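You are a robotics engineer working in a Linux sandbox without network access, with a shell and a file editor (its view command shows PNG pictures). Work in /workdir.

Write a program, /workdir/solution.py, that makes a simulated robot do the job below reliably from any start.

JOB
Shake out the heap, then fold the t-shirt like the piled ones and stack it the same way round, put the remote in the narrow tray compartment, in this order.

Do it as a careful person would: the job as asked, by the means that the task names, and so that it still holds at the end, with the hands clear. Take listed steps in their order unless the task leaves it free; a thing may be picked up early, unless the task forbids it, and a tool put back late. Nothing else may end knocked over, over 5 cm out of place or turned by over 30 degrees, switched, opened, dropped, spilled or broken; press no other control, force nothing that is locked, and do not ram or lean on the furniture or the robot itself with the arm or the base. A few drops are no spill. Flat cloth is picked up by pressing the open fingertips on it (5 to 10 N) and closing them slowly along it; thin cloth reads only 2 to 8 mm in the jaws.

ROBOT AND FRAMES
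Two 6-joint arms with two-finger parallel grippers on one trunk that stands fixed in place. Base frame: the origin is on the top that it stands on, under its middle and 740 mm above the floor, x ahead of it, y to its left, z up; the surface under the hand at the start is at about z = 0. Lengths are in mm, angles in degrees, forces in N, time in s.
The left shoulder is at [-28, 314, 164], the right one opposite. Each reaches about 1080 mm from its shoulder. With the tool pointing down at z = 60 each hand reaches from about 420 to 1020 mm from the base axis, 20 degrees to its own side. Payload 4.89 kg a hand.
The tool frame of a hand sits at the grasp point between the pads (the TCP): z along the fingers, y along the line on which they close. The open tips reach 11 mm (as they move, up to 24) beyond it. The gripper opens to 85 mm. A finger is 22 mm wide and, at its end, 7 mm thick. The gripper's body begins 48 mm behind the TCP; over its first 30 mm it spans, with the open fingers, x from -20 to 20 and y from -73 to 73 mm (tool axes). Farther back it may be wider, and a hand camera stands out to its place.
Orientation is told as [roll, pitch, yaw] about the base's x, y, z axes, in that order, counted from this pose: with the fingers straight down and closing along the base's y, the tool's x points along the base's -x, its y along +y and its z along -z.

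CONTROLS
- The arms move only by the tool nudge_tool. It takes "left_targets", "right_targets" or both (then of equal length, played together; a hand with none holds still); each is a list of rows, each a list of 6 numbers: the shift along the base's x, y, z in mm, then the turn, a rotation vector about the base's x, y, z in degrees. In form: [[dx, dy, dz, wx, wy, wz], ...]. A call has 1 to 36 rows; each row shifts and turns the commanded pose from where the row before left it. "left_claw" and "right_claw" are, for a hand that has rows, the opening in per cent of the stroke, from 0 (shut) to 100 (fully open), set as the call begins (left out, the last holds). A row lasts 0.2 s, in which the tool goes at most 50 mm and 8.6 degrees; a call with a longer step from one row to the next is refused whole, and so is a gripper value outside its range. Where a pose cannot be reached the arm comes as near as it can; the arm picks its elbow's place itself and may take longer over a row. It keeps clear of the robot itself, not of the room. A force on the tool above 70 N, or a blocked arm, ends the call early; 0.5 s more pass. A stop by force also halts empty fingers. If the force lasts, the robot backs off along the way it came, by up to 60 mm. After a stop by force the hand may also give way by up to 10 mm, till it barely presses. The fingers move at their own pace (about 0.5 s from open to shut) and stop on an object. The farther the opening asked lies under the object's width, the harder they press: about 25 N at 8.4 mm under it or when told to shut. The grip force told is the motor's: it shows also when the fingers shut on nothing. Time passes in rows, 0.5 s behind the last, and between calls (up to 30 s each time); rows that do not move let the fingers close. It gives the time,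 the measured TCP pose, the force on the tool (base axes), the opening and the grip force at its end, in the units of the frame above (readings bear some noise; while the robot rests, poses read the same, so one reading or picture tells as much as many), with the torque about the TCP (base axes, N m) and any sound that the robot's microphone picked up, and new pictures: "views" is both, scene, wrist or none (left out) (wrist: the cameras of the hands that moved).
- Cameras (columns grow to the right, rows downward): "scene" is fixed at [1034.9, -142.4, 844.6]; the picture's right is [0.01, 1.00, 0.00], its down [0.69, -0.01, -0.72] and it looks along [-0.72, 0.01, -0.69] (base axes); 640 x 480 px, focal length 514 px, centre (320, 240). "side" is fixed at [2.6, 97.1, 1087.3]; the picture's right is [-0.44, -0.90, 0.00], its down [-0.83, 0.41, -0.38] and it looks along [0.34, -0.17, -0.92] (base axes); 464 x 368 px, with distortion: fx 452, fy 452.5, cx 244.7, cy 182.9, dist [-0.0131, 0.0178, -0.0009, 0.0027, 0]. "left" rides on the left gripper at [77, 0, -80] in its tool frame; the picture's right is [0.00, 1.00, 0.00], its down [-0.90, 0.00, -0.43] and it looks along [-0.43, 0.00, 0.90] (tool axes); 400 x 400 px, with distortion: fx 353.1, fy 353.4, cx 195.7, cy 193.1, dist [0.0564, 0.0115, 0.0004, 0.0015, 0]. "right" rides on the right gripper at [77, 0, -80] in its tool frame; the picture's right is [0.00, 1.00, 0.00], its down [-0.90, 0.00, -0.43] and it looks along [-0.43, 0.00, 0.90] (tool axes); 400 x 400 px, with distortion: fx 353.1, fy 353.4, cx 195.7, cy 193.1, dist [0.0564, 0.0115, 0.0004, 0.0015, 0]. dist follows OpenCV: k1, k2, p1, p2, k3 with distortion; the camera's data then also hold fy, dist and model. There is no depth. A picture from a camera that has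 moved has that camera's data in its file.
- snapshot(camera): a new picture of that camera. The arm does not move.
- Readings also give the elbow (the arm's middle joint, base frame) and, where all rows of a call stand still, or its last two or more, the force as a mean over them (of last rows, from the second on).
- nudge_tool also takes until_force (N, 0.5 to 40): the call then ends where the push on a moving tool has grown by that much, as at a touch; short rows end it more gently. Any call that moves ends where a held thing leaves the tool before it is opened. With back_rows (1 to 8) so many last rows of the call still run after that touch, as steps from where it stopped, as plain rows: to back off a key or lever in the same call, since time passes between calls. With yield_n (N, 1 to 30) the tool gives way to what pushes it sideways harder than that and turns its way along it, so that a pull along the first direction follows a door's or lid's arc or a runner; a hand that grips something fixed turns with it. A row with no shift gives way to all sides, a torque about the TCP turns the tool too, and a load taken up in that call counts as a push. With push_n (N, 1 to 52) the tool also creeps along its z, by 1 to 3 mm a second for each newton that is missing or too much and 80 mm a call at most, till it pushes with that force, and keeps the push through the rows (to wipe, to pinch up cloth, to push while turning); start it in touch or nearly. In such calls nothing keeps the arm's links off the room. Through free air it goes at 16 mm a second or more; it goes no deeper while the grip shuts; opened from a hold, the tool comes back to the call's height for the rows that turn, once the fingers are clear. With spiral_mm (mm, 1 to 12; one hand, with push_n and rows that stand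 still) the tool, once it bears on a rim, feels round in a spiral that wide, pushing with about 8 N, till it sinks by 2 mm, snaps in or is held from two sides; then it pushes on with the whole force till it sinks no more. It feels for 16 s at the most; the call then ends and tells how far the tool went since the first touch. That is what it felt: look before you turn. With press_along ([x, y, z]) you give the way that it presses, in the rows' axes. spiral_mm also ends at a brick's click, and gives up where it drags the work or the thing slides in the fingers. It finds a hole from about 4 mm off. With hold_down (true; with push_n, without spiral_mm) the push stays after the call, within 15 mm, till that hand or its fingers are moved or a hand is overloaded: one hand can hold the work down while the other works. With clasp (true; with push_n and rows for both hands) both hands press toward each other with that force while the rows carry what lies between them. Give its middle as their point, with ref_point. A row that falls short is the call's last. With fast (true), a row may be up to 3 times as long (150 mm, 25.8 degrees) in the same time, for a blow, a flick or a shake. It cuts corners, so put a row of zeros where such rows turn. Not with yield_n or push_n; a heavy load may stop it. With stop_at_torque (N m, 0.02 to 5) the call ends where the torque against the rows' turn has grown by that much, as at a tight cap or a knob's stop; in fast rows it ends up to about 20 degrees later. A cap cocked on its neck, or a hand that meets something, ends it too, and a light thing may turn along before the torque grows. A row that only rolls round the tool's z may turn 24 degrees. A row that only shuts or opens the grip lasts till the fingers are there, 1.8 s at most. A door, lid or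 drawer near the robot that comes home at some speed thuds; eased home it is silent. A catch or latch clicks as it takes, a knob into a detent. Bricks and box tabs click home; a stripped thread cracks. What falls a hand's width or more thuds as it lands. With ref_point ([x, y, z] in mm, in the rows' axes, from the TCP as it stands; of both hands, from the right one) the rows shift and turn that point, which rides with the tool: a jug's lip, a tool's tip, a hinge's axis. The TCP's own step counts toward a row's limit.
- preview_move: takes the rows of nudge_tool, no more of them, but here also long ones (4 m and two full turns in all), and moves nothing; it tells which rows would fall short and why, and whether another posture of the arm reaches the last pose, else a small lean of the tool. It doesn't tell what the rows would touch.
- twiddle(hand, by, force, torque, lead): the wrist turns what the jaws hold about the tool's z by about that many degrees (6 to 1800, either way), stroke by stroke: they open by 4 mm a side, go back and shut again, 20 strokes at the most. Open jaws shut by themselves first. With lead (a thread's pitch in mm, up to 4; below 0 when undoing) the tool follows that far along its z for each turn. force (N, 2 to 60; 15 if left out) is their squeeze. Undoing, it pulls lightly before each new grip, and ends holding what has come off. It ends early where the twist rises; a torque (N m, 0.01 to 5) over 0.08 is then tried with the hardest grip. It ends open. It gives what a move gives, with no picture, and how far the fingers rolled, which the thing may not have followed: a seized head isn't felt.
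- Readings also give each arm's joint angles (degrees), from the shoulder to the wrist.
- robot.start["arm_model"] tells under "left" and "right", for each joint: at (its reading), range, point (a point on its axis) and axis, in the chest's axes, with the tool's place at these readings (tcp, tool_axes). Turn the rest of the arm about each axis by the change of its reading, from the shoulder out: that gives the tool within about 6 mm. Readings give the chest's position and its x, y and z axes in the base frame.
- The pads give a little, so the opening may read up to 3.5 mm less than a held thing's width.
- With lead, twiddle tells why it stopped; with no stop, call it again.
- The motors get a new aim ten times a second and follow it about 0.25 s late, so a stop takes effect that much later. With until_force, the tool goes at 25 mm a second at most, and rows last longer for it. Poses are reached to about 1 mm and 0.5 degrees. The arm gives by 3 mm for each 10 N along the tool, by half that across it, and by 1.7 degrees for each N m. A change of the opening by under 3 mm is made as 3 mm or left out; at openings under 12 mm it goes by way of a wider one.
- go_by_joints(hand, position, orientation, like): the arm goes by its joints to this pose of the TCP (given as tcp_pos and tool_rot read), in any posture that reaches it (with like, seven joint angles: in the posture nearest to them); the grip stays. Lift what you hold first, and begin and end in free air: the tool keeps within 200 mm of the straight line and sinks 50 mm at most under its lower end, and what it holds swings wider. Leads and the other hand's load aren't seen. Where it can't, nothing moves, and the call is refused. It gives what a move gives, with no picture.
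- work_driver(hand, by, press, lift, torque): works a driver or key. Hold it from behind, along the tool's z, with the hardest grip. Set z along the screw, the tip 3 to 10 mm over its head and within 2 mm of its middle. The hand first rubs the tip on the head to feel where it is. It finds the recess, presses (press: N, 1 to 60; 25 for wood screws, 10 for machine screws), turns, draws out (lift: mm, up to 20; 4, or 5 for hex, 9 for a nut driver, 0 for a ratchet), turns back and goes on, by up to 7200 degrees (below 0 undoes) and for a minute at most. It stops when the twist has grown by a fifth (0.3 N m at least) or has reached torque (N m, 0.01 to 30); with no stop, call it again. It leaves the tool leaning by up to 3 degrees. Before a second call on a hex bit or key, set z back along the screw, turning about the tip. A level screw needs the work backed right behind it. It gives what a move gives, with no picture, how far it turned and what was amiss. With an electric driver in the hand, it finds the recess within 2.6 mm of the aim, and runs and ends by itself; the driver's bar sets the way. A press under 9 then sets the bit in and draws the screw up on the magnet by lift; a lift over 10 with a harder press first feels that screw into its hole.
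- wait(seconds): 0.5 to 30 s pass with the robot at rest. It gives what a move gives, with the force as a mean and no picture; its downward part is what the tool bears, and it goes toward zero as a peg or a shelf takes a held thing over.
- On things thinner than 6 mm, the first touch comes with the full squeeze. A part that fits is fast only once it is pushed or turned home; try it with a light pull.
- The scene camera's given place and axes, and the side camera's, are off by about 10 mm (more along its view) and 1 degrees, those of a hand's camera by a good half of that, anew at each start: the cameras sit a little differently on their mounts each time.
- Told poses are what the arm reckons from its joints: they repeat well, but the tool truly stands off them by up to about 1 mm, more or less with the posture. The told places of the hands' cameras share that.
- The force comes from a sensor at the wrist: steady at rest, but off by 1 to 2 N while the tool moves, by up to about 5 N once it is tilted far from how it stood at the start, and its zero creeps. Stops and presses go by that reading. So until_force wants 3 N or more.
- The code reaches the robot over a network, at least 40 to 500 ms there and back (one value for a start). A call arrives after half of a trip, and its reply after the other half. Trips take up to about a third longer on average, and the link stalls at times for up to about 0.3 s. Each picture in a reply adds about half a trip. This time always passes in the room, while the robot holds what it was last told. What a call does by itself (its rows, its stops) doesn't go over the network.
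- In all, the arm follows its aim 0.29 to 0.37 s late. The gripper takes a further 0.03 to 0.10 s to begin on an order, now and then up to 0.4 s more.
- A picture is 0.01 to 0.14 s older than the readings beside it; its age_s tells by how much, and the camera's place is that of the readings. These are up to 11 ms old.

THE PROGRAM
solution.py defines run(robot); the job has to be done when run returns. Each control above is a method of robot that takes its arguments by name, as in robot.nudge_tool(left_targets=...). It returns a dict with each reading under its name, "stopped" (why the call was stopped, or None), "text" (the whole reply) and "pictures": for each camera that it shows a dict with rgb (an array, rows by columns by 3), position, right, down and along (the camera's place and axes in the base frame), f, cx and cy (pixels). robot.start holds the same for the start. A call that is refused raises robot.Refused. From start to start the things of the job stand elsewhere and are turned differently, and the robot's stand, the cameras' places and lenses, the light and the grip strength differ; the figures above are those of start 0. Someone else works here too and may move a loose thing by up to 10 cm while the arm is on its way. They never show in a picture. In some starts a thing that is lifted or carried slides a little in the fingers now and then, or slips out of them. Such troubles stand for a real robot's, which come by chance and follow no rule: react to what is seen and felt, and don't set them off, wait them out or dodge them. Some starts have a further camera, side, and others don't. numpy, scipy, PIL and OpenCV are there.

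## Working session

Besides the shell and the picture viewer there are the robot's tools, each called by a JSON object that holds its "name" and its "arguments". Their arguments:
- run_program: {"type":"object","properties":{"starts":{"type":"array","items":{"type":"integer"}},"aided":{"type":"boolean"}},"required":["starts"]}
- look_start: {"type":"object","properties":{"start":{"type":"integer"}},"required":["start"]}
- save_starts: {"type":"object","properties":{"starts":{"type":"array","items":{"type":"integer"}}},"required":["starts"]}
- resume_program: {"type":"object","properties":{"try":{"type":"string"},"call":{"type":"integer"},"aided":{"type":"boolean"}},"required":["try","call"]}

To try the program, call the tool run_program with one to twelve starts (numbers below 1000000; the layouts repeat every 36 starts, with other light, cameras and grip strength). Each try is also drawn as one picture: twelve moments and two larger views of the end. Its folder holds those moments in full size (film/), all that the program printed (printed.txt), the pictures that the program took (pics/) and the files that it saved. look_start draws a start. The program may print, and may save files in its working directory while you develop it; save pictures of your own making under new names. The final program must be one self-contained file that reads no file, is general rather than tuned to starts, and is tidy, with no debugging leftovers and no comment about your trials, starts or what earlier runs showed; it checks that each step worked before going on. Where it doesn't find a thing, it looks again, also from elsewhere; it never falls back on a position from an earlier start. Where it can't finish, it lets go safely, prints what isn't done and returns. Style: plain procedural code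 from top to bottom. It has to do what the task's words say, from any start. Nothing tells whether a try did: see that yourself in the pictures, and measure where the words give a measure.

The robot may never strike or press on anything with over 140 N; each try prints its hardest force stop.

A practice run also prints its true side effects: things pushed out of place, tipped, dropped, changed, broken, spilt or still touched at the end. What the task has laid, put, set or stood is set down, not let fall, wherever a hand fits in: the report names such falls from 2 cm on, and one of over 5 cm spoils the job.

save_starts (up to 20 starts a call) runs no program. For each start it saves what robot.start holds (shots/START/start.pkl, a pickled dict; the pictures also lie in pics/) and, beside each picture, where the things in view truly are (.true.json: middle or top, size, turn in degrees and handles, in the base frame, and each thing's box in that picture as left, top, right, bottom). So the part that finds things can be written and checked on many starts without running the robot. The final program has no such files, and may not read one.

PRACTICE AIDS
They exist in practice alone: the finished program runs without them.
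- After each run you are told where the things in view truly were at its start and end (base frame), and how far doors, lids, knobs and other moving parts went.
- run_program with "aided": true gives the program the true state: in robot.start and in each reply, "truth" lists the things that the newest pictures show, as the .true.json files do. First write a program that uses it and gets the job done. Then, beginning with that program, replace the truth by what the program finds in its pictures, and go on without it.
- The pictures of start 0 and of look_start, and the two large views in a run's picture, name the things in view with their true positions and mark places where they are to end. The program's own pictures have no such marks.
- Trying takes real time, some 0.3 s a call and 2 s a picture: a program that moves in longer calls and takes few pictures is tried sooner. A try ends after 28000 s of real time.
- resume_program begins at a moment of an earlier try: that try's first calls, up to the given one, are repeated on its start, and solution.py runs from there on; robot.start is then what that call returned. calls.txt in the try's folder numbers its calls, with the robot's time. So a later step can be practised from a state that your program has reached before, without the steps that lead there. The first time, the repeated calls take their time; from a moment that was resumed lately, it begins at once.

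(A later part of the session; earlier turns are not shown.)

```bash
cd /workdir; wc -l p/*.py; cat p/10_head.py p/20_arms.py p/30_hands.py
```

```text
   60 p/10_head.py
  252 p/20_arms.py
  155 p/30_hands.py
  221 p/40_eyes.py
  193 p/50_shapes.py
  317 p/60_shirt.py
   65 p/70_remote.py
   48 p/80_run.py
  125 p/dev.py
   32 p/e10.py
   35 p/e11.py
   30 p/e12.py
   36 p/e13.py
   28 p/e14.py
   37 p/e15.py
   40 p/e16.py
   48 p/e8.py
   22 p/e9.py
 1744 total
"""Shake out a heaped t-shirt, fold it, stack it on the pile, and put the remote in the tray."""
import cv2
import numpy as np
from scipy.optimize import least_squares
from scipy.spatial import cKDTree
from scipy.spatial.transform import Rotation

HANDS = ("left", "right")
SIDE = {"left": 1.0, "right": -1.0}
UP = np.array([0.0, 0.0, 1.0])
FREE = (np.nan, np.nan)
state = {}


class Setback(Exception):
    """A step did not work, and the job has to be taken up again from a fresh look."""


# ---------------------------------------------------------------- plane geometry
# A frame is [x, y, bearing]. In it, u runs along the bearing and v to the left of that.

def unit(v):
    return v / np.maximum(np.linalg.norm(v, axis=-1, keepdims=True), 1e-9)


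def heading(degrees):
    return np.array([np.cos(np.radians(degrees)), np.sin(np.radians(degrees))])


def bearing(v):
    return np.degrees(np.arctan2(v[1], v[0]))


def wrapped(degrees, period=360.0):
    return (degrees + period / 2) % period - period / 2


def local(points, frame):
    return (points - frame[:2]) @ np.c_[heading(frame[2]), heading(frame[2] + 90)]


def placed(uv, frame):
    return frame[:2] + np.asarray(uv, float) @ np.array([heading(frame[2]), heading(frame[2] + 90)])


def box_around(points):
    """The smallest box round the points: a frame at its middle along its longer side, and its size."""
    middle, size, angle = cv2.minAreaRect(points.astype(np.float32))
    return np.r_[middle, angle + 90 * (size[0] < size[1])], np.sort(size)[::-1]


def box_corners(frame, size):
    return placed(np.array([[-1, -1], [1, -1], [1, 1], [-1, 1]]) * size / 2, frame)


def beyond_box(points, frame, size):
    """How far each point lies outside the box."""
    return (np.abs(local(points, frame)) - size / 2).max(axis=-1)


# ---------------------------------------------------------------- the arms
# A pose is [x, y, z, yaw, lean x, lean y] of the shut fingertips: the tool points down, is turned by
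# the yaw, and its wrist then leans toward the vector (lean x, lean y) by that length in degrees.

ARM_FOOT = np.array([60.0, -420.0, 164.0])
UPPER_ARM, FOREARM, WRIST_OFFSET, WRIST_LINK, HAND_LENGTH = 425.0, 392.0, 134.0, 100.0, 242.0
TIP_LENGTH = 24.0
WALL_X, TABLE_FRONT = -222.0, 555.0
CABINET = np.array([(550.0, -640.0, 235.0), (485.0, -720.0, 140.0)])
POLE = np.vstack([np.linspace([0, 0, 80], [-100, 0, 800], 14), [[0, 0, 30], [25, 0, 90], [-60, 0, 80]]])
POLE_RADII = np.r_[np.full(14, 26.0), 52, 35, 40]
LIMBS = [(2, 70), (3, 65), (7, 50), (3, 62), (7, 45), (3, 45), (3, 45), (4, 44), (3, 25), (2, 26), (1, 22), (2, 12)]
RADII = np.repeat([radius for _, radius in LIMBS], [count for count, _ in LIMBS]).astype(float)
LEANS = np.array([(13.0 * (i + j % 2 / 2), 11.3 * j) for i in range(-6, 7) for j in range(-6, 7)])
LEANS = LEANS[np.linalg.norm(LEANS, axis=1) < 67]


def pose_at(xy, z, yaw, lean=FREE):
    return np.array([xy[0], xy[1], z, yaw, lean[0], lean[1]], float)


def swing(lean):
    lean = np.atleast_2d(lean)
    return Rotation.from_rotvec(np.c_[-lean[:, 1], lean[:, 0], np.zeros(len(lean))], degrees=True)


def tool_axes(poses):
    """The tool's axes (columns, in the base frame) for each pose."""
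    poses = np.atleast_2d(poses)
    twist = Rotation.from_rotvec(np.outer(poses[:, 3], UP), degrees=True)
    return (swing(poses[:, 4:]) * twist).as_matrix() * [-1, 1, -1]


def pose_now(hand):
    reading = state["reading"]
    turn = Rotation.from_euler("xyz", reading[hand + "_tool_rot"], degrees=True)
    up = turn.apply(UP)
    lean = unit(up[:2]) * np.degrees(np.arccos(np.clip(up[2], -1, 1)))
    yaw = (swing(lean).inv() * turn).as_rotvec(degrees=True)[0, 2]
    joints = reading[hand + "_joint angles"]
    yaw += 360 * np.round((SIDE[hand] * (joints[6] - joints[0]) - yaw) / 360)
    return np.r_[reading[hand + "_tcp_pos"] - TIP_LENGTH * up, yaw, lean]


def least_gap(a, a_radii, b, b_radii):
    """The least distance between two sets of balls."""
    square = (a * a).sum(-1)[..., :, None] + (b * b).sum(-1)[..., None, :] - 2 * a @ np.swapaxes(b, -1, -2)
    return (np.sqrt(np.maximum(square, 0)) - a_radii[:, None] - b_radii).min(axis=(-1, -2))


def arm_shape(hand, poses):
    """For each pose: the arm as balls, and the room in mm that its limits and the fixtures leave it."""
    poses = np.atleast_2d(poses) * [1, -SIDE[hand], 1, -SIDE[hand], 1, -SIDE[hand]]
    x, y, z = np.moveaxis(tool_axes(poses), 2, 0)
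    tcp = poses[:, :3] - TIP_LENGTH * z
    wrist = tcp - HAND_LENGTH * z
    away = wrist - ARM_FOOT
    radius = np.hypot(away[:, 0], away[:, 1])
    pan = np.arctan2(away[:, 1], away[:, 0]) - np.arcsin(WRIST_OFFSET / np.maximum(radius, WRIST_OFFSET))
    ahead = np.c_[np.cos(pan), np.sin(pan), np.zeros(len(pan))]
    aside = np.cross(UP, ahead)
    out = unit(np.cross(z, aside))
    fore = wrist - WRIST_LINK * out - WRIST_OFFSET * aside
    span = np.linalg.norm(fore - ARM_FOOT, axis=1)
    bend = np.arccos(np.clip((span ** 2 + UPPER_ARM ** 2 - FOREARM ** 2) / (2 * span * UPPER_ARM), -1, 1))
    lift = np.arctan2(fore[:, 2] - ARM_FOOT[2], ((fore - ARM_FOOT) * ahead).sum(1)) + bend
    elbow = ARM_FOOT + UPPER_ARM * (np.cos(lift)[:, None] * ahead + np.sin(lift)[:, None] * UP)
    foot = np.broadcast_to(ARM_FOOT, tcp.shape)
    ends = [(foot - 100 * UP, foot), (foot, foot + 153 * aside), (foot + 138 * aside, elbow + 138 * aside),
            (elbow + 153 * aside, elbow), (elbow + 7 * aside, fore + 7 * aside), (fore, fore + 134 * aside),
            (wrist - 110 * out, wrist), (wrist - 10 * z, tcp - 95 * z),
            (tcp - 58 * z - 55 * y, tcp - 58 * z + 55 * y), (tcp + 55 * x - 110 * z, tcp + 85 * x - 92 * z),
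            (tcp - 52 * x - 100 * z,) * 2, (tcp - 22 * y, tcp + 22 * y)]
    balls = np.concatenate([np.linspace(*pair, count, axis=1) for pair, (count, _) in zip(ends, LIMBS)], axis=1)
    balls *= [1, -SIDE[hand], 1]

    roll = np.degrees(np.arctan2((np.cross(x, out) * z).sum(1), -(x * out).sum(1)))
    roll += 360 * np.round((np.degrees(pan) - poses[:, 3] - roll) / 360)
    limb, size = balls[:, 5:], RADII[5:]
    cabinet = np.maximum(0, (limb - CABINET[:, None, None]) * [-1, 1, 1])
    table = np.maximum(0, limb[:, :-8, ::2] - [TABLE_FRONT, 0])
    room = np.min([
        (limb[..., 0] - size).min(1) - WALL_X + 10,
        (np.linalg.norm(cabinet, axis=3) - size).min((0, 2)),
        (np.linalg.norm(table, axis=2) - size[:-8]).min(1) + 15,
        least_gap(limb, size, POLE, POLE_RADII) + 10,
        least_gap(balls[:, :12], RADII[:12], balls[:, 25:], RADII[25:]),
        least_gap(balls[:, 15:25], RADII[15:25], balls[:, 32:], RADII[32:]) + 10,
        1.5 * (UPPER_ARM + FOREARM + 8 - span), span - 105, radius - 150,
        3 * (177 - np.abs(roll)), 300 * (0.99 - np.abs((z * aside).sum(1)) ** 2)], axis=0)
    return balls, room


def crowding(room):
    """What it costs to leave an arm so little room."""
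    return (np.maximum(0, 55 - room) / 12) ** 2 + 8 * np.maximum(0, 28 - room)


def room_for(paths):
    """The least room left along paths of equal length; a hand without one stays where it is."""
    shapes = {hand: arm_shape(hand, paths.get(hand, pose_now(hand))) for hand in HANDS}
    between = least_gap(shapes["left"][0], RADII, shapes["right"][0], RADII)
    return np.min([between] + [shapes[hand][1] for hand in paths], axis=0)


def best_poses(options, hover=0.0):
    """From {hand: (poses, costs)}, the poses that suit the arms best together, and their cost.
    Each has to leave room also when it is higher by hover."""
    kept = {}
    for hand in HANDS:
        poses, costs = options.get(hand, (pose_now(hand)[None], np.zeros(1)))
        balls, room = arm_shape(hand, poses)
        if hand in options:
            costs = costs + crowding(np.minimum(room, arm_shape(hand, shifted(poses, z=hover))[1]))
        order = np.argsort(costs)[:30]
        kept[hand] = poses[order], balls[order], costs[order]
    gaps = least_gap(kept["left"][1][:, None], RADII, kept["right"][1][None], RADII)
    total = kept["left"][2][:, None] + kept["right"][2] + crowding(gaps)
    pick = dict(zip(HANDS, np.unravel_index(total.argmin(), total.shape)))
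    return {hand: kept[hand][0][pick[hand]] for hand in options}, total.min()


def cheapest_chain(costs, leans):
    """Picks one lean for each key pose, so that the costs and the changes of lean stay low."""
    total, came_from = costs[0], []
    for k in range(1, len(costs)):
        steps = total[:, None] + ((leans[k - 1][:, None] - leans[k][None]) ** 2).sum(2) / 250
        came_from.append(steps.argmin(0))
        total = steps.min(0) + costs[k]
    chain = [total.argmin()]
    for back in came_from[::-1]:
        chain.append(back[chain[-1]])
    return chain[::-1]


def plan(ways, step=45.5, loose=False, starts=None):
    """Rows of poses along each hand's waypoints. Leans are chosen where a waypoint leaves them FREE,
    on the way to such a waypoint, and with loose on the way to all."""
    keys = {hand: [starts[hand] if starts else pose_now(hand)] for hand in ways}
    given = {hand: [True] for hand in ways}
    for k in range(max(map(len, ways.values()))):
        legs = {hand: (keys[hand][-1], way[min(k, len(way) - 1)]) for hand, way in ways.items()}
        length = max(max(np.linalg.norm((b - a)[:3]) / step, np.linalg.norm(np.nan_to_num(b - a)[3:]) / 8)
                     for a, b in legs.values())
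        count = max(1, int(np.ceil(length / 2)))
        if length == 0 and k < max(map(len, ways.values())) - 1 and all(np.isnan(b[4]) for _, b in legs.values()):
            continue
        for hand, (a, b) in legs.items():
            ends = np.where(np.isnan(a), b, a), b
            keys[hand] += list(np.linspace(*ends, count + 1)[1:])
            fixed = not np.isnan(b[4])
            given[hand] += [fixed and not loose and not np.isnan(a[4])] * (count - 1) + [fixed]

    choices, balls, costs = {}, {}, {}
    for hand in ways:
        choices[hand] = [key[None] if fixed else np.c_[np.tile(key[:4], (len(LEANS), 1)), LEANS]
                         for key, fixed in zip(keys[hand], given[hand])]
        cuts = np.cumsum([len(c) for c in choices[hand]])[:-1]
        every = np.vstack(choices[hand])
        shape, room = arm_shape(hand, every)
        low = every[:, 2] < 40
        if low.any():
            room[low] = np.minimum(room[low], arm_shape(hand, shifted(every[low], z=60))[1])
        balls[hand] = np.split(shape, cuts)
        costs[hand] = np.split(crowding(room) + (every[:, 4:] ** 2).sum(1) / 1500, cuts)
    chosen = {hand: [arm_shape(hand, pose_now(hand))[0][0]] * len(keys[next(iter(ways))])
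              for hand in HANDS if hand not in ways}
    for hand in list(ways) * len(ways):
        other = chosen.get(HANDS[hand == "left"])
        extra = [0 if other is None else crowding(least_gap(b, RADII, other[k], RADII))
                 for k, b in enumerate(balls[hand])]
        chain = cheapest_chain([c + e for c, e in zip(costs[hand], extra)], [c[:, 4:] for c in choices[hand]])
        chosen[hand] = [b[i] for b, i in zip(balls[hand], chain)]
        keys[hand] = [c[i] for c, i in zip(choices[hand], chain)]

    paths = {hand: [] for hand in ways}
    for k in range(1, len(keys[next(iter(ways))])):
        legs = {hand: keys[hand][k - 1:k + 1] for hand in ways}
        count = int(np.ceil(max(max(np.linalg.norm((b - a)[:3]) / step, np.linalg.norm(turns_along([a, b])) / 8.2)
                                for a, b in legs.values()) - 0.01))
        for hand, (a, b) in legs.items():
            paths[hand] += list(np.linspace(a, b, max(count, not paths[hand]) + 1)[1:])
    return {hand: np.array(path) for hand, path in paths.items()}


def turns_along(poses):
    axes = Rotation.from_matrix(tool_axes(np.array(poses)))
    return (axes[1:] * axes[:-1].inv()).as_rotvec(degrees=True)


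def rows_of(poses):
    """The rows of a nudge that leads from the first pose through the others."""
    tcp = poses[:, :3] - TIP_LENGTH * tool_axes(poses)[:, :, 2]
    return np.c_[np.diff(tcp, axis=0), turns_along(poses)].tolist()


def play(paths, jaws=None, **options):
    """Runs rows of poses. jaws gives openings in mm."""
    count = len(next(iter(paths.values())))
    for first in range(0, count, 36):
        call = dict(options)
        for hand, path in paths.items():
            call[hand + "_targets"] = rows_of(np.vstack([path[first - 1] if first else pose_now(hand), path[first:first + 36]]))
            if first == 0 and hand in (jaws or {}):
                call[hand + "_claw"] = min(100.0, jaws[hand] / 0.85)
                state["shut"][hand] = jaws[hand] == 0
        state["reading"] = state["robot"].nudge_tool(**call)
        if state["reading"]["stopped"]:
            break
    return state["reading"]


def leave_room(paths):
    return room_for(paths).min() >= min(12, room_for({hand: pose_now(hand) for hand in paths}).min() - 3)


def in_reach(paths):
    """Whether the robot itself expects to get through the paths."""
    call = {}
    for hand, path in paths.items():
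        picks = np.linspace(0, len(path) - 1, min(36, len(path))).round().astype(int)
        call[hand + "_targets"] = rows_of(np.vstack([pose_now(hand), path[picks]]))
    return "fall short" not in state["robot"].preview_move(**call)["text"]


def follow(paths, jaws=None, **options):
    """Runs rows of poses if they leave the arms room, and makes sure that the hands got to the end."""
    if not leave_room(paths):
        raise Setback("the arms have no room for a move")
    reading = play(paths, jaws, **options)
    miss = max(np.linalg.norm(pose_now(hand)[:3] - path[-1, :3]) for hand, path in paths.items())
    if miss > 12:
        raise Setback("a move fell short: %s" % (reading["stopped"] or "out of reach"))
    return reading


def move(ways, jaws=None, step=45.5, loose=False, **options):
    return follow(plan(ways, step, loose), jaws, **options)


def rest(hands, jaws=None, rows=1, **options):
    return play({hand: np.tile(pose_now(hand), (rows, 1)) for hand in hands}, jaws, **options)


def shifted(pose, xy=(0, 0), z=0.0):
    return pose + np.r_[xy, z, 0, 0, 0]


def opening(hand):
    return state["reading"][hand + "_opening"]


# ---------------------------------------------------------------- the hands

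PINCH_OPENING = 36.0
PARKED = {"left": pose_at((450, 470), 280, -20, (0, 0)), "right": pose_at((450, -480), 300, 40, (0, 0))}


def holds(hand):
    return state["shut"][hand] and opening(hand) > 1.0


def check_hold(hands):
    if not all(holds(hand) for hand in hands):
        raise Setback("the cloth slipped out of a hand")


def travelling(goals, clear=125.0, then=None):
    """The paths that take empty hands up, across and down to their goals, and on to the poses in then.
    Where they would be in each other's way they go in turn, or by way of their parking places."""
    best = None
    for order in ("together", "left", "right", "around"):
        ways = {}
        for hand, goal in goals.items():
            here = pose_now(hand)
            risen = pose_at(here, max(clear, here[2]), here[3])
            over = pose_at(goal, max(clear, goal[2]), goal[3]) if goal[2] < clear else goal
            between = {"together": [], hand: [over], "around": [PARKED[hand]]}.get(order, [risen])
            ways[hand] = [risen] + between + [over, goal] + ([then[hand]] if then else [])
        paths = plan(ways, loose=True)
        room = room_for(paths).min()
        if best is None or room > best[0] + 3:
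            best = room, paths
        if room > 26:
            break
    return best[1]


def travel(goals, jaws=None):
    return follow(travelling(goals), jaws)


def pinch_options(hand, level, spot, closing, liked_yaw=None):
    """Poses that set the open fingertips on that level at the spot, closing along that bearing."""
    poses, costs = [], []
    yaw_now = pose_now(hand)[3]
    for twist in (0, -15, 15):
        side = heading(closing + twist + 90)
        for tilt in (0, -12, 12, -24, 24, -35, 35, -45, 45):
            height = level + 11 * abs(np.sin(np.radians(tilt))) - 1
            for turn in (-360, -180, 0, 180):
                yaw = (closing + 90) % 180 + twist + turn
                poses.append(pose_at(spot - 6 * np.sign(tilt) * side, height, yaw, side * tilt))
                turning = abs(yaw - yaw_now) / 180 if liked_yaw is None else ((yaw - liked_yaw) / 70) ** 2
                costs.append(tilt ** 2 / 300 + twist ** 2 / 100 + turning)
    return np.array(poses), np.array(costs)


def pinch_poses(spots, level=0.0):
    """The best poses, and their cost, for pinches at {hand: (spot, closing bearing[, liked yaw])}."""
    return best_poses({hand: pinch_options(hand, level, *spot) for hand, spot in spots.items()}, hover=40)


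def approaching(goals, level=0.0):
    """The paths that bring the hands to just above their pinches."""
    return travelling({hand: shifted(goal, z=40) for hand, goal in goals.items()}, 125 + level,
                      {hand: shifted(goal, z=11 + level / 2) for hand, goal in goals.items()})


def can_pinch(goals):
    paths = {hand: np.vstack([path, goals[hand]]) for hand, path in approaching(goals).items()}
    return leave_room(paths) and in_reach(paths)


def press_down(goals, force=7.0):
    """Lowers the hands until each presses with that force or is at its goal."""
    pending = dict(goals)
    for _ in goals:
        rows = max(1 + int(abs(pose_now(hand)[2] - goal[2]) / 3.2) for hand, goal in pending.items())
        paths = {hand: np.linspace(pose_now(hand), goal, rows + 1)[1:] for hand, goal in pending.items()}
        stopped = play(paths, until_force=force)["stopped"] or ""
        pending = {hand: goal for hand, goal in pending.items() if hand not in stopped}
        if not stopped or not pending:
            break


def pinch(spots, width=PINCH_OPENING, level=0.0):
    """Pinches cloth off a top at that level, and tells whether every hand got hold of it."""
    goals, _ = pinch_poses(spots, level)
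    follow(approaching(goals, level), dict.fromkeys(goals, width))
    pending = goals
    for attempt in range(2):
        if attempt:
            play({hand: shifted(pose_now(hand), z=2)[None] for hand in pending}, dict.fromkeys(pending, width))
        press_down({hand: shifted(goal, z=-1 - attempt) for hand, goal in pending.items()})
        rest(pending, dict.fromkeys(pending, 0.0))
        pending = {hand: goal for hand, goal in pending.items()
                   if not holds(hand) or state["reading"][hand + "_grip_force"] < 12}
        if not pending:
            break
    if all(holds(hand) for hand in goals):
        return True
    release(goals)
    return False


def release(hands, width=26.0, away=(0, 0)):
    """Opens the jaws and draws them out of the cloth, first toward away and then up."""
    rest(hands, dict.fromkeys(hands, width))
    away = np.array(away, float)
    poses = {hand: pose_now(hand) for hand in hands}
    move({hand: [shifted(pose, 0.7 * away, 14), pose_at(pose[:2] + away, pose[2] + 60, pose[3])]
          for hand, pose in poses.items()})


def hold_now(poses=None):
    """How the two hands stand: their middle, the bearing and distance from right to left, their own yaws."""
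    left, right = (poses[hand] if poses else pose_now(hand) for hand in HANDS)
    angle = 90 + wrapped(bearing(left - right) - 90)
    yaws = {"left": left[3] - angle, "right": right[3] - angle}
    return (left + right)[:2] / 2, angle, np.linalg.norm((left - right)[:2]), yaws


def carrying(stations, width=None, step=45.5, starts=None):
    """The paths that carry cloth between the hands through stations (middle, height, bearing from right to left)."""
    _, _, width_now, yaws = hold_now(starts)
    reach = (width or width_now) / 2
    return plan({hand: [pose_at(np.array(middle) + SIDE[hand] * heading(angle) * reach, z, yaws[hand] + angle)
                        for middle, z, angle in stations] for hand in HANDS}, step, starts=starts)


def carry(stations, width=None, step=45.5):
    follow(carrying(stations, width, step))
    check_hold(HANDS)


def pull_taut(most):
    """Draws the hands apart until the cloth pulls, by most at the most, and eases off again."""
    outward = {hand: SIDE[hand] * heading(hold_now()[1]) for hand in HANDS}
    steps = np.arange(4.0, most / 2 + 4, 4.0)
    play({hand: np.array([shifted(pose_now(hand), step * outward[hand]) for step in steps]) for hand in HANDS},
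         until_force=3.0)
    play({hand: shifted(pose_now(hand), -6 * outward[hand])[None] for hand in HANDS})
    check_hold(HANDS)


def shake(hands):
    """Flicks the hanging shirt up and down, along a slant that leaves the arms room."""
    for out in (50, 20, -20, -50):
        flicks = ([(out, 50)] * 2 + [(-0.4 * out, -10)] * 2) * 2 + [(0, 0)] * 2
        paths = {hand: np.array([shifted(pose_now(hand), (dx, 0), dz) for dx, dz in flicks]) for hand in hands}
        if room_for(paths).min() > 20:
            follow(paths, fast=True)
            break
    check_hold(hands)
```

```bash
cd /workdir; cat p/60_shirt.py | head -520
```

```text
# ---------------------------------------------------------------- shaking the shirt out

MOST_HOLDS, MOST_STACKINGS = 36, 4
LAY_Y = -172.0
LAY_END = {"hem": (170.0, 0.0), "hem and sleeve": (200.0, -20.0), "sleeve and hem": (218.0, 20.0),
           "sleeves": (200.0, 0.0), "corners": (200.0, 0.0), "ends": (225.0, 0.0)}


def free_strip():
    """The y at which the remote ends and the y at which the tray begins."""
    return box_corners(state["remote"], REMOTE_SIZE)[:, 1].max(), box_corners(state["tray"], TRAY_SIZE)[:, 1].min()


def lay_line():
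    """The y along which the middle of the shirt is laid."""
    return min(LAY_Y, free_strip()[1] - SPAN / 2 - 18)


def shake_and_trail(way_up):
    """Lifts the shirt in the right hand, shakes it, and lays it out in a line across the table."""
    yaw = pose_now("right")[3]
    move({"right": way_up + [pose_at((400, -250), 520, yaw)]})
    shake(["right"])
    end = (330, min(20, free_strip()[1] - 50))
    move({"right": [pose_at((275, -500), 490, yaw), pose_at((290, -290), 250, yaw), pose_at(end, 12, yaw)]})
    release(["right"])


def failures_at(spots):
    """How often a pinch at these spots has failed since the shirt last moved."""
    return sum(failed.keys() == spots.keys() and all(np.abs(failed[hand][0] - spots[hand][0]).max() < 25 for hand in spots)
               for failed in state["failed pinches"])


def take_hold(spots):
    state["failed pinches"].append(spots)
    if not pinch(spots):
        return False
    state.update({"last hold": None, "failed pinches": []})
    return True


def lift_and_trail(shirt):
    """Takes the shirt up by its outermost tip, shakes it and trails it out."""
    cells = pinchable(shirt)
    middle = shirt["cells"].mean(0)
    rated = []
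    for angle in range(0, 360, 30):
        spot = corner_spot(cells, cells @ heading(angle))
        for turn in (0, -40, 40, 90):
            spots = {"right": (spot, bearing(spot - middle) + turn, 20.0)}
            poses, cost = pinch_poses(spots)
            rated.append((2 * cost + abs(turn) / 6 - np.linalg.norm(spot - middle) + 0.3 * spot[1] + 50 * failures_at(spots),
                          spots, poses))
    for _, spots, poses in sorted(rated, key=lambda each: each[0])[:12]:
        if can_pinch(poses):
            break
    if take_hold(spots):
        here = pose_now("right")
        shake_and_trail([pose_at((here[:2] + middle) / 2, 220, here[3])])


def hang_line(kind, width):
    """The y at which the middle between the hands hangs, clear of the tray."""
    return min(lay_line() + LAY_END[kind][1], free_strip()[1] - width / 2 - 40)


def lifting(kind, starts=None):
    """The paths that take the shirt up from a two-handed hold until it hangs square to the table."""
    middle, angle, width, _ = hold_now(starts)
    aloft = np.array([450, hang_line(kind, width)])
    return carrying([(0.8 * middle + 0.2 * aloft, 180, angle + (90 - angle) * 0.1),
                     (0.3 * middle + 0.7 * aloft, 430, angle + (90 - angle) * 0.55), (aloft, 450, 90)],
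                    width - 12, starts=starts)


def choose_hold(shirt):
    """The two-handed hold that promises most and suits the arms, or None."""
    rated = []
    for left, right, kind, more in possible_holds(shirt):
        angle = 90 + wrapped(bearing(left - right) - 90)
        if abs(angle - 90) < 125 and np.linalg.norm(left - right) > 230:
            spots = {"left": (left, angle, angle - 90), "right": (right, angle, angle - 90)}
            poses, cost = pinch_poses(spots)
            rated.append((cost + 20 * more + 35 * failures_at(spots) + ((angle - 90) / 70) ** 2, spots, kind, poses))
    for cost, spots, kind, poses in sorted(rated, key=lambda each: each[0])[:5]:
        if cost < 130 and room_for(lifting(kind, poses)).min() > 18 and can_pinch(poses):
            return spots, kind
    return None


def shake_and_lay(spots, kind):
    """Takes the shirt up in both hands, shakes it, and draws it flat over the table's front edge."""
    if not take_hold(spots):
        return
    follow(lifting(kind))
    check_hold(HANDS)
    pull_taut(50 if kind == "hem" else min(150, 548 - hold_now()[2]))
    shake(HANDS)
    end, y = LAY_END[kind][0], hang_line(kind, hold_now()[2])
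    carry([((x, y), z, 90) for x, z in ((600, 405), (560, 305), (end + 200, 146), (end + 55, 22), (end, 7))])
    release(HANDS, 30.0, (-10, 0))
    state["last hold"] = kind


def shake_out():
    """Works the shirt open until it lies flat and face down. Gives the last look at it and its frame."""
    kinds = []
    while True:
        shirt = look_at_shirt()
        if free_strip()[0] > lay_line() - SPAN / 2 - 12:
            park_remote()
            shirt = look_at_shirt()
        frame = ready_to_fold(shirt, max(0, kinds.count("hem") - 1)) if state["last hold"] == "hem" else None
        if frame is not None:
            return shirt, frame
        state["holds left"] -= 1
        if state["holds left"] < 0:
            raise Setback("the shirt would not lie flat")
        hold = choose_hold(shirt)
        stuck = len(kinds) > 8 and "tip" not in kinds[-9:]
        if hold is None or stuck or kinds[-3:] + [hold[1]] == ["corners"] * 4:
            kinds.append("tip")
            lift_and_trail(shirt)
        else:
            kinds.append(hold[1])
            shake_and_lay(*hold)


# ---------------------------------------------------------------- folding and stacking
# A fold comes out nearer to the hands' goal than a mirror line would: the allowances make up for that.
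# The strip is folded a little narrower at the hem, so that the hem half hides under the collar half.

SLEEVE_ALLOWANCE, END_ALLOWANCE = ((170.0, 230.0), (9.0, 19.0)), 12.0


def swing_over(ends, height):
    """Takes each hand on an arc to its end pose; height is the arc's height as a part of its radius."""
    ways = {}
    for hand, end in ends.items():
        here = pose_now(hand)
        radius = np.linalg.norm((end - here)[:2]) / 2
        ways[hand] = [pose_at(here[:2] + (end - here)[:2] * (1 - np.cos(angle)) / 2,
                              here[2] + (end - here)[2] * angle / np.pi + max(40, height * radius) * np.sin(angle), here[3])
                      for angle in np.radians([45, 80, 115, 150])] + [end]
    move(ways, step=36)
    check_hold(ends)


def fold_side(shirt, frame, side, crease):
    """Folds one side of the shirt, with its sleeve, over onto its back. The crease is that far from its axis."""
    for attempt in range(3):
        if attempt:
            shirt = look_at_shirt()
            frame = collar_frame(find_collar(shirt, frame), frame[2])
        cells = pinchable(shirt)
        spots = hem_spot(cells, frame, side), sleeve_spot(cells, frame, side)
        choices = [{"left": (spots[k], frame[2] + 90), "right": (spots[1 - k], frame[2] + 90)} for k in (0, 1)]
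        if pinch(min(choices, key=lambda each: pinch_poses(each)[1])):
            break
    else:
        raise Setback("the side of the shirt could not be pinched")
    ends = {}
    for hand in HANDS:
        here = pose_now(hand)
        u, v = local(here[:2], frame)
        mirror = crease + (u > LENGTH / 2) * np.interp(abs(v), *SLEEVE_ALLOWANCE)
        ends[hand] = pose_at(placed((u, 2 * side * mirror - v), frame), 11, here[3])
    swing_over(ends, 0.8)
    release(HANDS, 22.0, -side * 30 * heading(frame[2] + 90))


def fold_sides(shirt, frame):
    """Folds the flat shirt into a strip as wide as the pile. Gives a look at the strip and its frame."""
    half = state["pile size"][1] / 2
    fold_side(shirt, frame, 1, half)
    shirt = look_at_shirt()
    frame = along_creases(shirt, frame, (1,))
    first = edge_line(shirt, frame, 1)[1]
    if abs(first - half) > 26:
        raise Setback("the first side did not fold where it should")
    fold_side(shirt, frame, -1, half + 0.3 * (half - first))
    shirt = look_at_shirt(10.0)
    frame = along_creases(shirt, frame, (1, -1))
    left, right = (edge_line(shirt, frame, side, 200, 375).mean() for side in (1, -1))
    if abs(left + right - 2 * half) > 30 or abs(left - right) > 36:
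        raise Setback("the second side did not fold where it should")
    return shirt, frame


def end_spots(shirt, frame, inset):
    """Two places to pinch at the end opposite the collar, so far inside that end."""
    u, v = local(shirt["cells"], frame).T
    across = v[u < u.min() + 70]
    spots = {}
    for hand in HANDS:
        aside = (across.max() + across.min()) / 2 + SIDE[hand] * max(55, np.ptp(across) / 2 - 24)
        spots[hand] = placed((np.min(u, where=np.abs(v - aside) < 8, initial=u.min() + 70) + inset, aside), frame)
    return spots


def pinch_end(shirt, frame, inset, width):
    """Pinches the folded shirt with both hands at the end opposite its collar."""
    for attempt in range(3):
        spots = end_spots(look_at_shirt(10.0) if attempt else shirt, frame, inset)
        if pinch({hand: (spots[hand], frame[2], frame[2] - SIDE[hand] * 90) for hand in HANDS}, width):
            return
    raise Setback("the end of the shirt could not be pinched")


def fold_across(shirt, frame):
    """Folds the hem end of the strip over toward the collar."""
    pinch_end(shirt, frame, 13, PINCH_OPENING)
    mirror = LENGTH - state["pile size"][0] - END_ALLOWANCE
    ends = {}
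    for hand in HANDS:
        here = pose_now(hand)
        u, v = local(here[:2], frame)
        lean = placed((45, SIDE[hand] * 18), frame) - frame[:2]
        ends[hand] = pose_at(placed((2 * mirror - u, v), frame), 28, here[3], lean)
    swing_over(ends, 0.8)
    rest(HANDS, dict.fromkeys(HANDS, 22.0))
    move({hand: [shifted(pose_now(hand), 30 * heading(frame[2]), 2)] for hand in HANDS})
    release(HANDS, 22.0, 25 * heading(frame[2]))


def folded_frame(shirt, frame):
    """The frame and the length of the folded shirt, if that has about the size of those on the pile."""
    for _ in range(2):
        left, right = (edge_line(shirt, frame, side, 215, 375) for side in (1, -1))
        frame = collar_frame(find_collar(shirt, frame), frame[2] + np.degrees(np.arctan(np.diff(left - right)[0] / 320)))
    size = np.ptp(local(shirt["outline"], frame), axis=0)
    if np.abs(size - state["pile size"]).max() > 26:
        raise Setback("the folded shirt has not the size of those on the pile")
    return frame, size[0]


def laying_on_pile(length, starts=None):
    """The paths that lay the hanging shirt on the pile. The hands lean back, so that the fold comes down flat."""
    pile = state["pile"]
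    _, _, width, yaws = hold_now(starts)
    begin, end = 12 - length / 2, length / 2 - 22
    ways = {}
    for hand, aside in (("left", 10), ("right", -25)):
        leans = [FREE, FREE] + [placed((lean, aside), pile) - pile[:2] for lean in (39, 52)]
        stations = (begin, length + 37), (begin + 97, length - 60), (end - 32, 100), (end, 62)
        ways[hand] = [pose_at(placed((u, SIDE[hand] * width / 2), pile), z, yaws[hand] + pile[2] + 90, lean)
                      for (u, z), lean in zip(stations, leans)]
    return plan(ways, 34, starts=starts)


def stack(frame):
    """Lifts the folded shirt by its fold and lays it on the pile, collar first, so that it turns face up."""
    find_pile()
    pile = state["pile"]
    shirt = look_at_shirt(12.0)
    frame, length = folded_frame(shirt, frame)
    pinch_end(shirt, frame, 14, 46.0)
    middle, angle, width, _ = hold_now()
    ahead = heading(frame[2])
    state["near pile"] = True
    carry([(middle + 50 * ahead, 126, angle), (middle + 130 * ahead, 226, angle), (middle + 130 * ahead + (0, 30), 310, angle),
           (placed((20, -120), pile), 320, pile[2] + 90), (placed((12 - length / 2, 0), pile), 315, pile[2] + 90)], width + 4)
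    follow(laying_on_pile(length))
    rest(HANDS, dict.fromkeys(HANDS, 24.0))
    move({hand: [shifted(pose_now(hand), 36 * heading(pile[2]), 8)] for hand in HANDS}, step=20)
    release(HANDS, 24.0, 10 * heading(pile[2]))


def stack_flaw():
    """The worst flaw of the shirt on the pile, as a part of what is allowed. Flaws are: reaching beyond
    the pile, an edge that bulges, a print off the middle, and print that is hidden in wrinkles."""
    (cells, printed), _ = search(pile_views(), stack_in, "pile")
    if not len(printed):
        return np.inf
    u, v = cells.T
    edges = [[np.max(across, where=np.abs(along - mark) < 4, initial=0) for mark in np.linspace(-half, half, 20)]
             for across, along, half in ((v, u, 80), (-v, u, 80), (u, v, 60))]
    return max((np.abs(cells) - state["pile size"] / 2).max() / 20,
               (np.max(edges, axis=1) - np.percentile(edges, 25, axis=1)).max() / 14,
               np.abs(printed.mean(0) - (10, -4)).max() / 24,
               (1 - len(printed) / len(state["print"])) / 0.22)


def take_off_pile():
    """Takes a shirt that lies badly on the pile back to the table."""
    for spot in ((-50, 0), (50, 0), (0, -55), (0, 55)):
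        (cells, printed), _ = search(pile_views(), stack_in, "pile")
        same_print = len(printed) and np.abs(printed.mean(0) - state["print"].mean(0)).max() < 8
        if same_print and (np.abs(cells) - state["pile size"] / 2).max() < 8:
            break
        travel({"left": PARKED["left"]})
        if pinch({"right": (placed(spot, state["pile"]), state["pile"][2] + 90, 20.0)}, 50.0, PILE_TOP):
            here = pose_now("right")
            shake_and_trail([pose_at(here, 300, here[3]), pose_at((400, 100), 520, here[3])])
            break
    state["near pile"] = False


def do_shirt():
    """Shakes out, folds and stacks the shirt, and begins anew where it comes to lie badly on the pile."""
    while True:
        if state["near pile"]:
            take_off_pile()
        shirt, frame = shake_out()
        state["last hold"] = None
        shirt, frame = fold_sides(shirt, frame)
        fold_across(shirt, frame)
        stack(frame)
        state["flaws"].append(stack_flaw())
        if state["flaws"][-1] < 0.9 + 0.12 * len(state["flaws"]):
            return
        if len(state["flaws"]) == MOST_STACKINGS:
            print("Not done: the shirt does not lie neatly on the pile")
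            return
```

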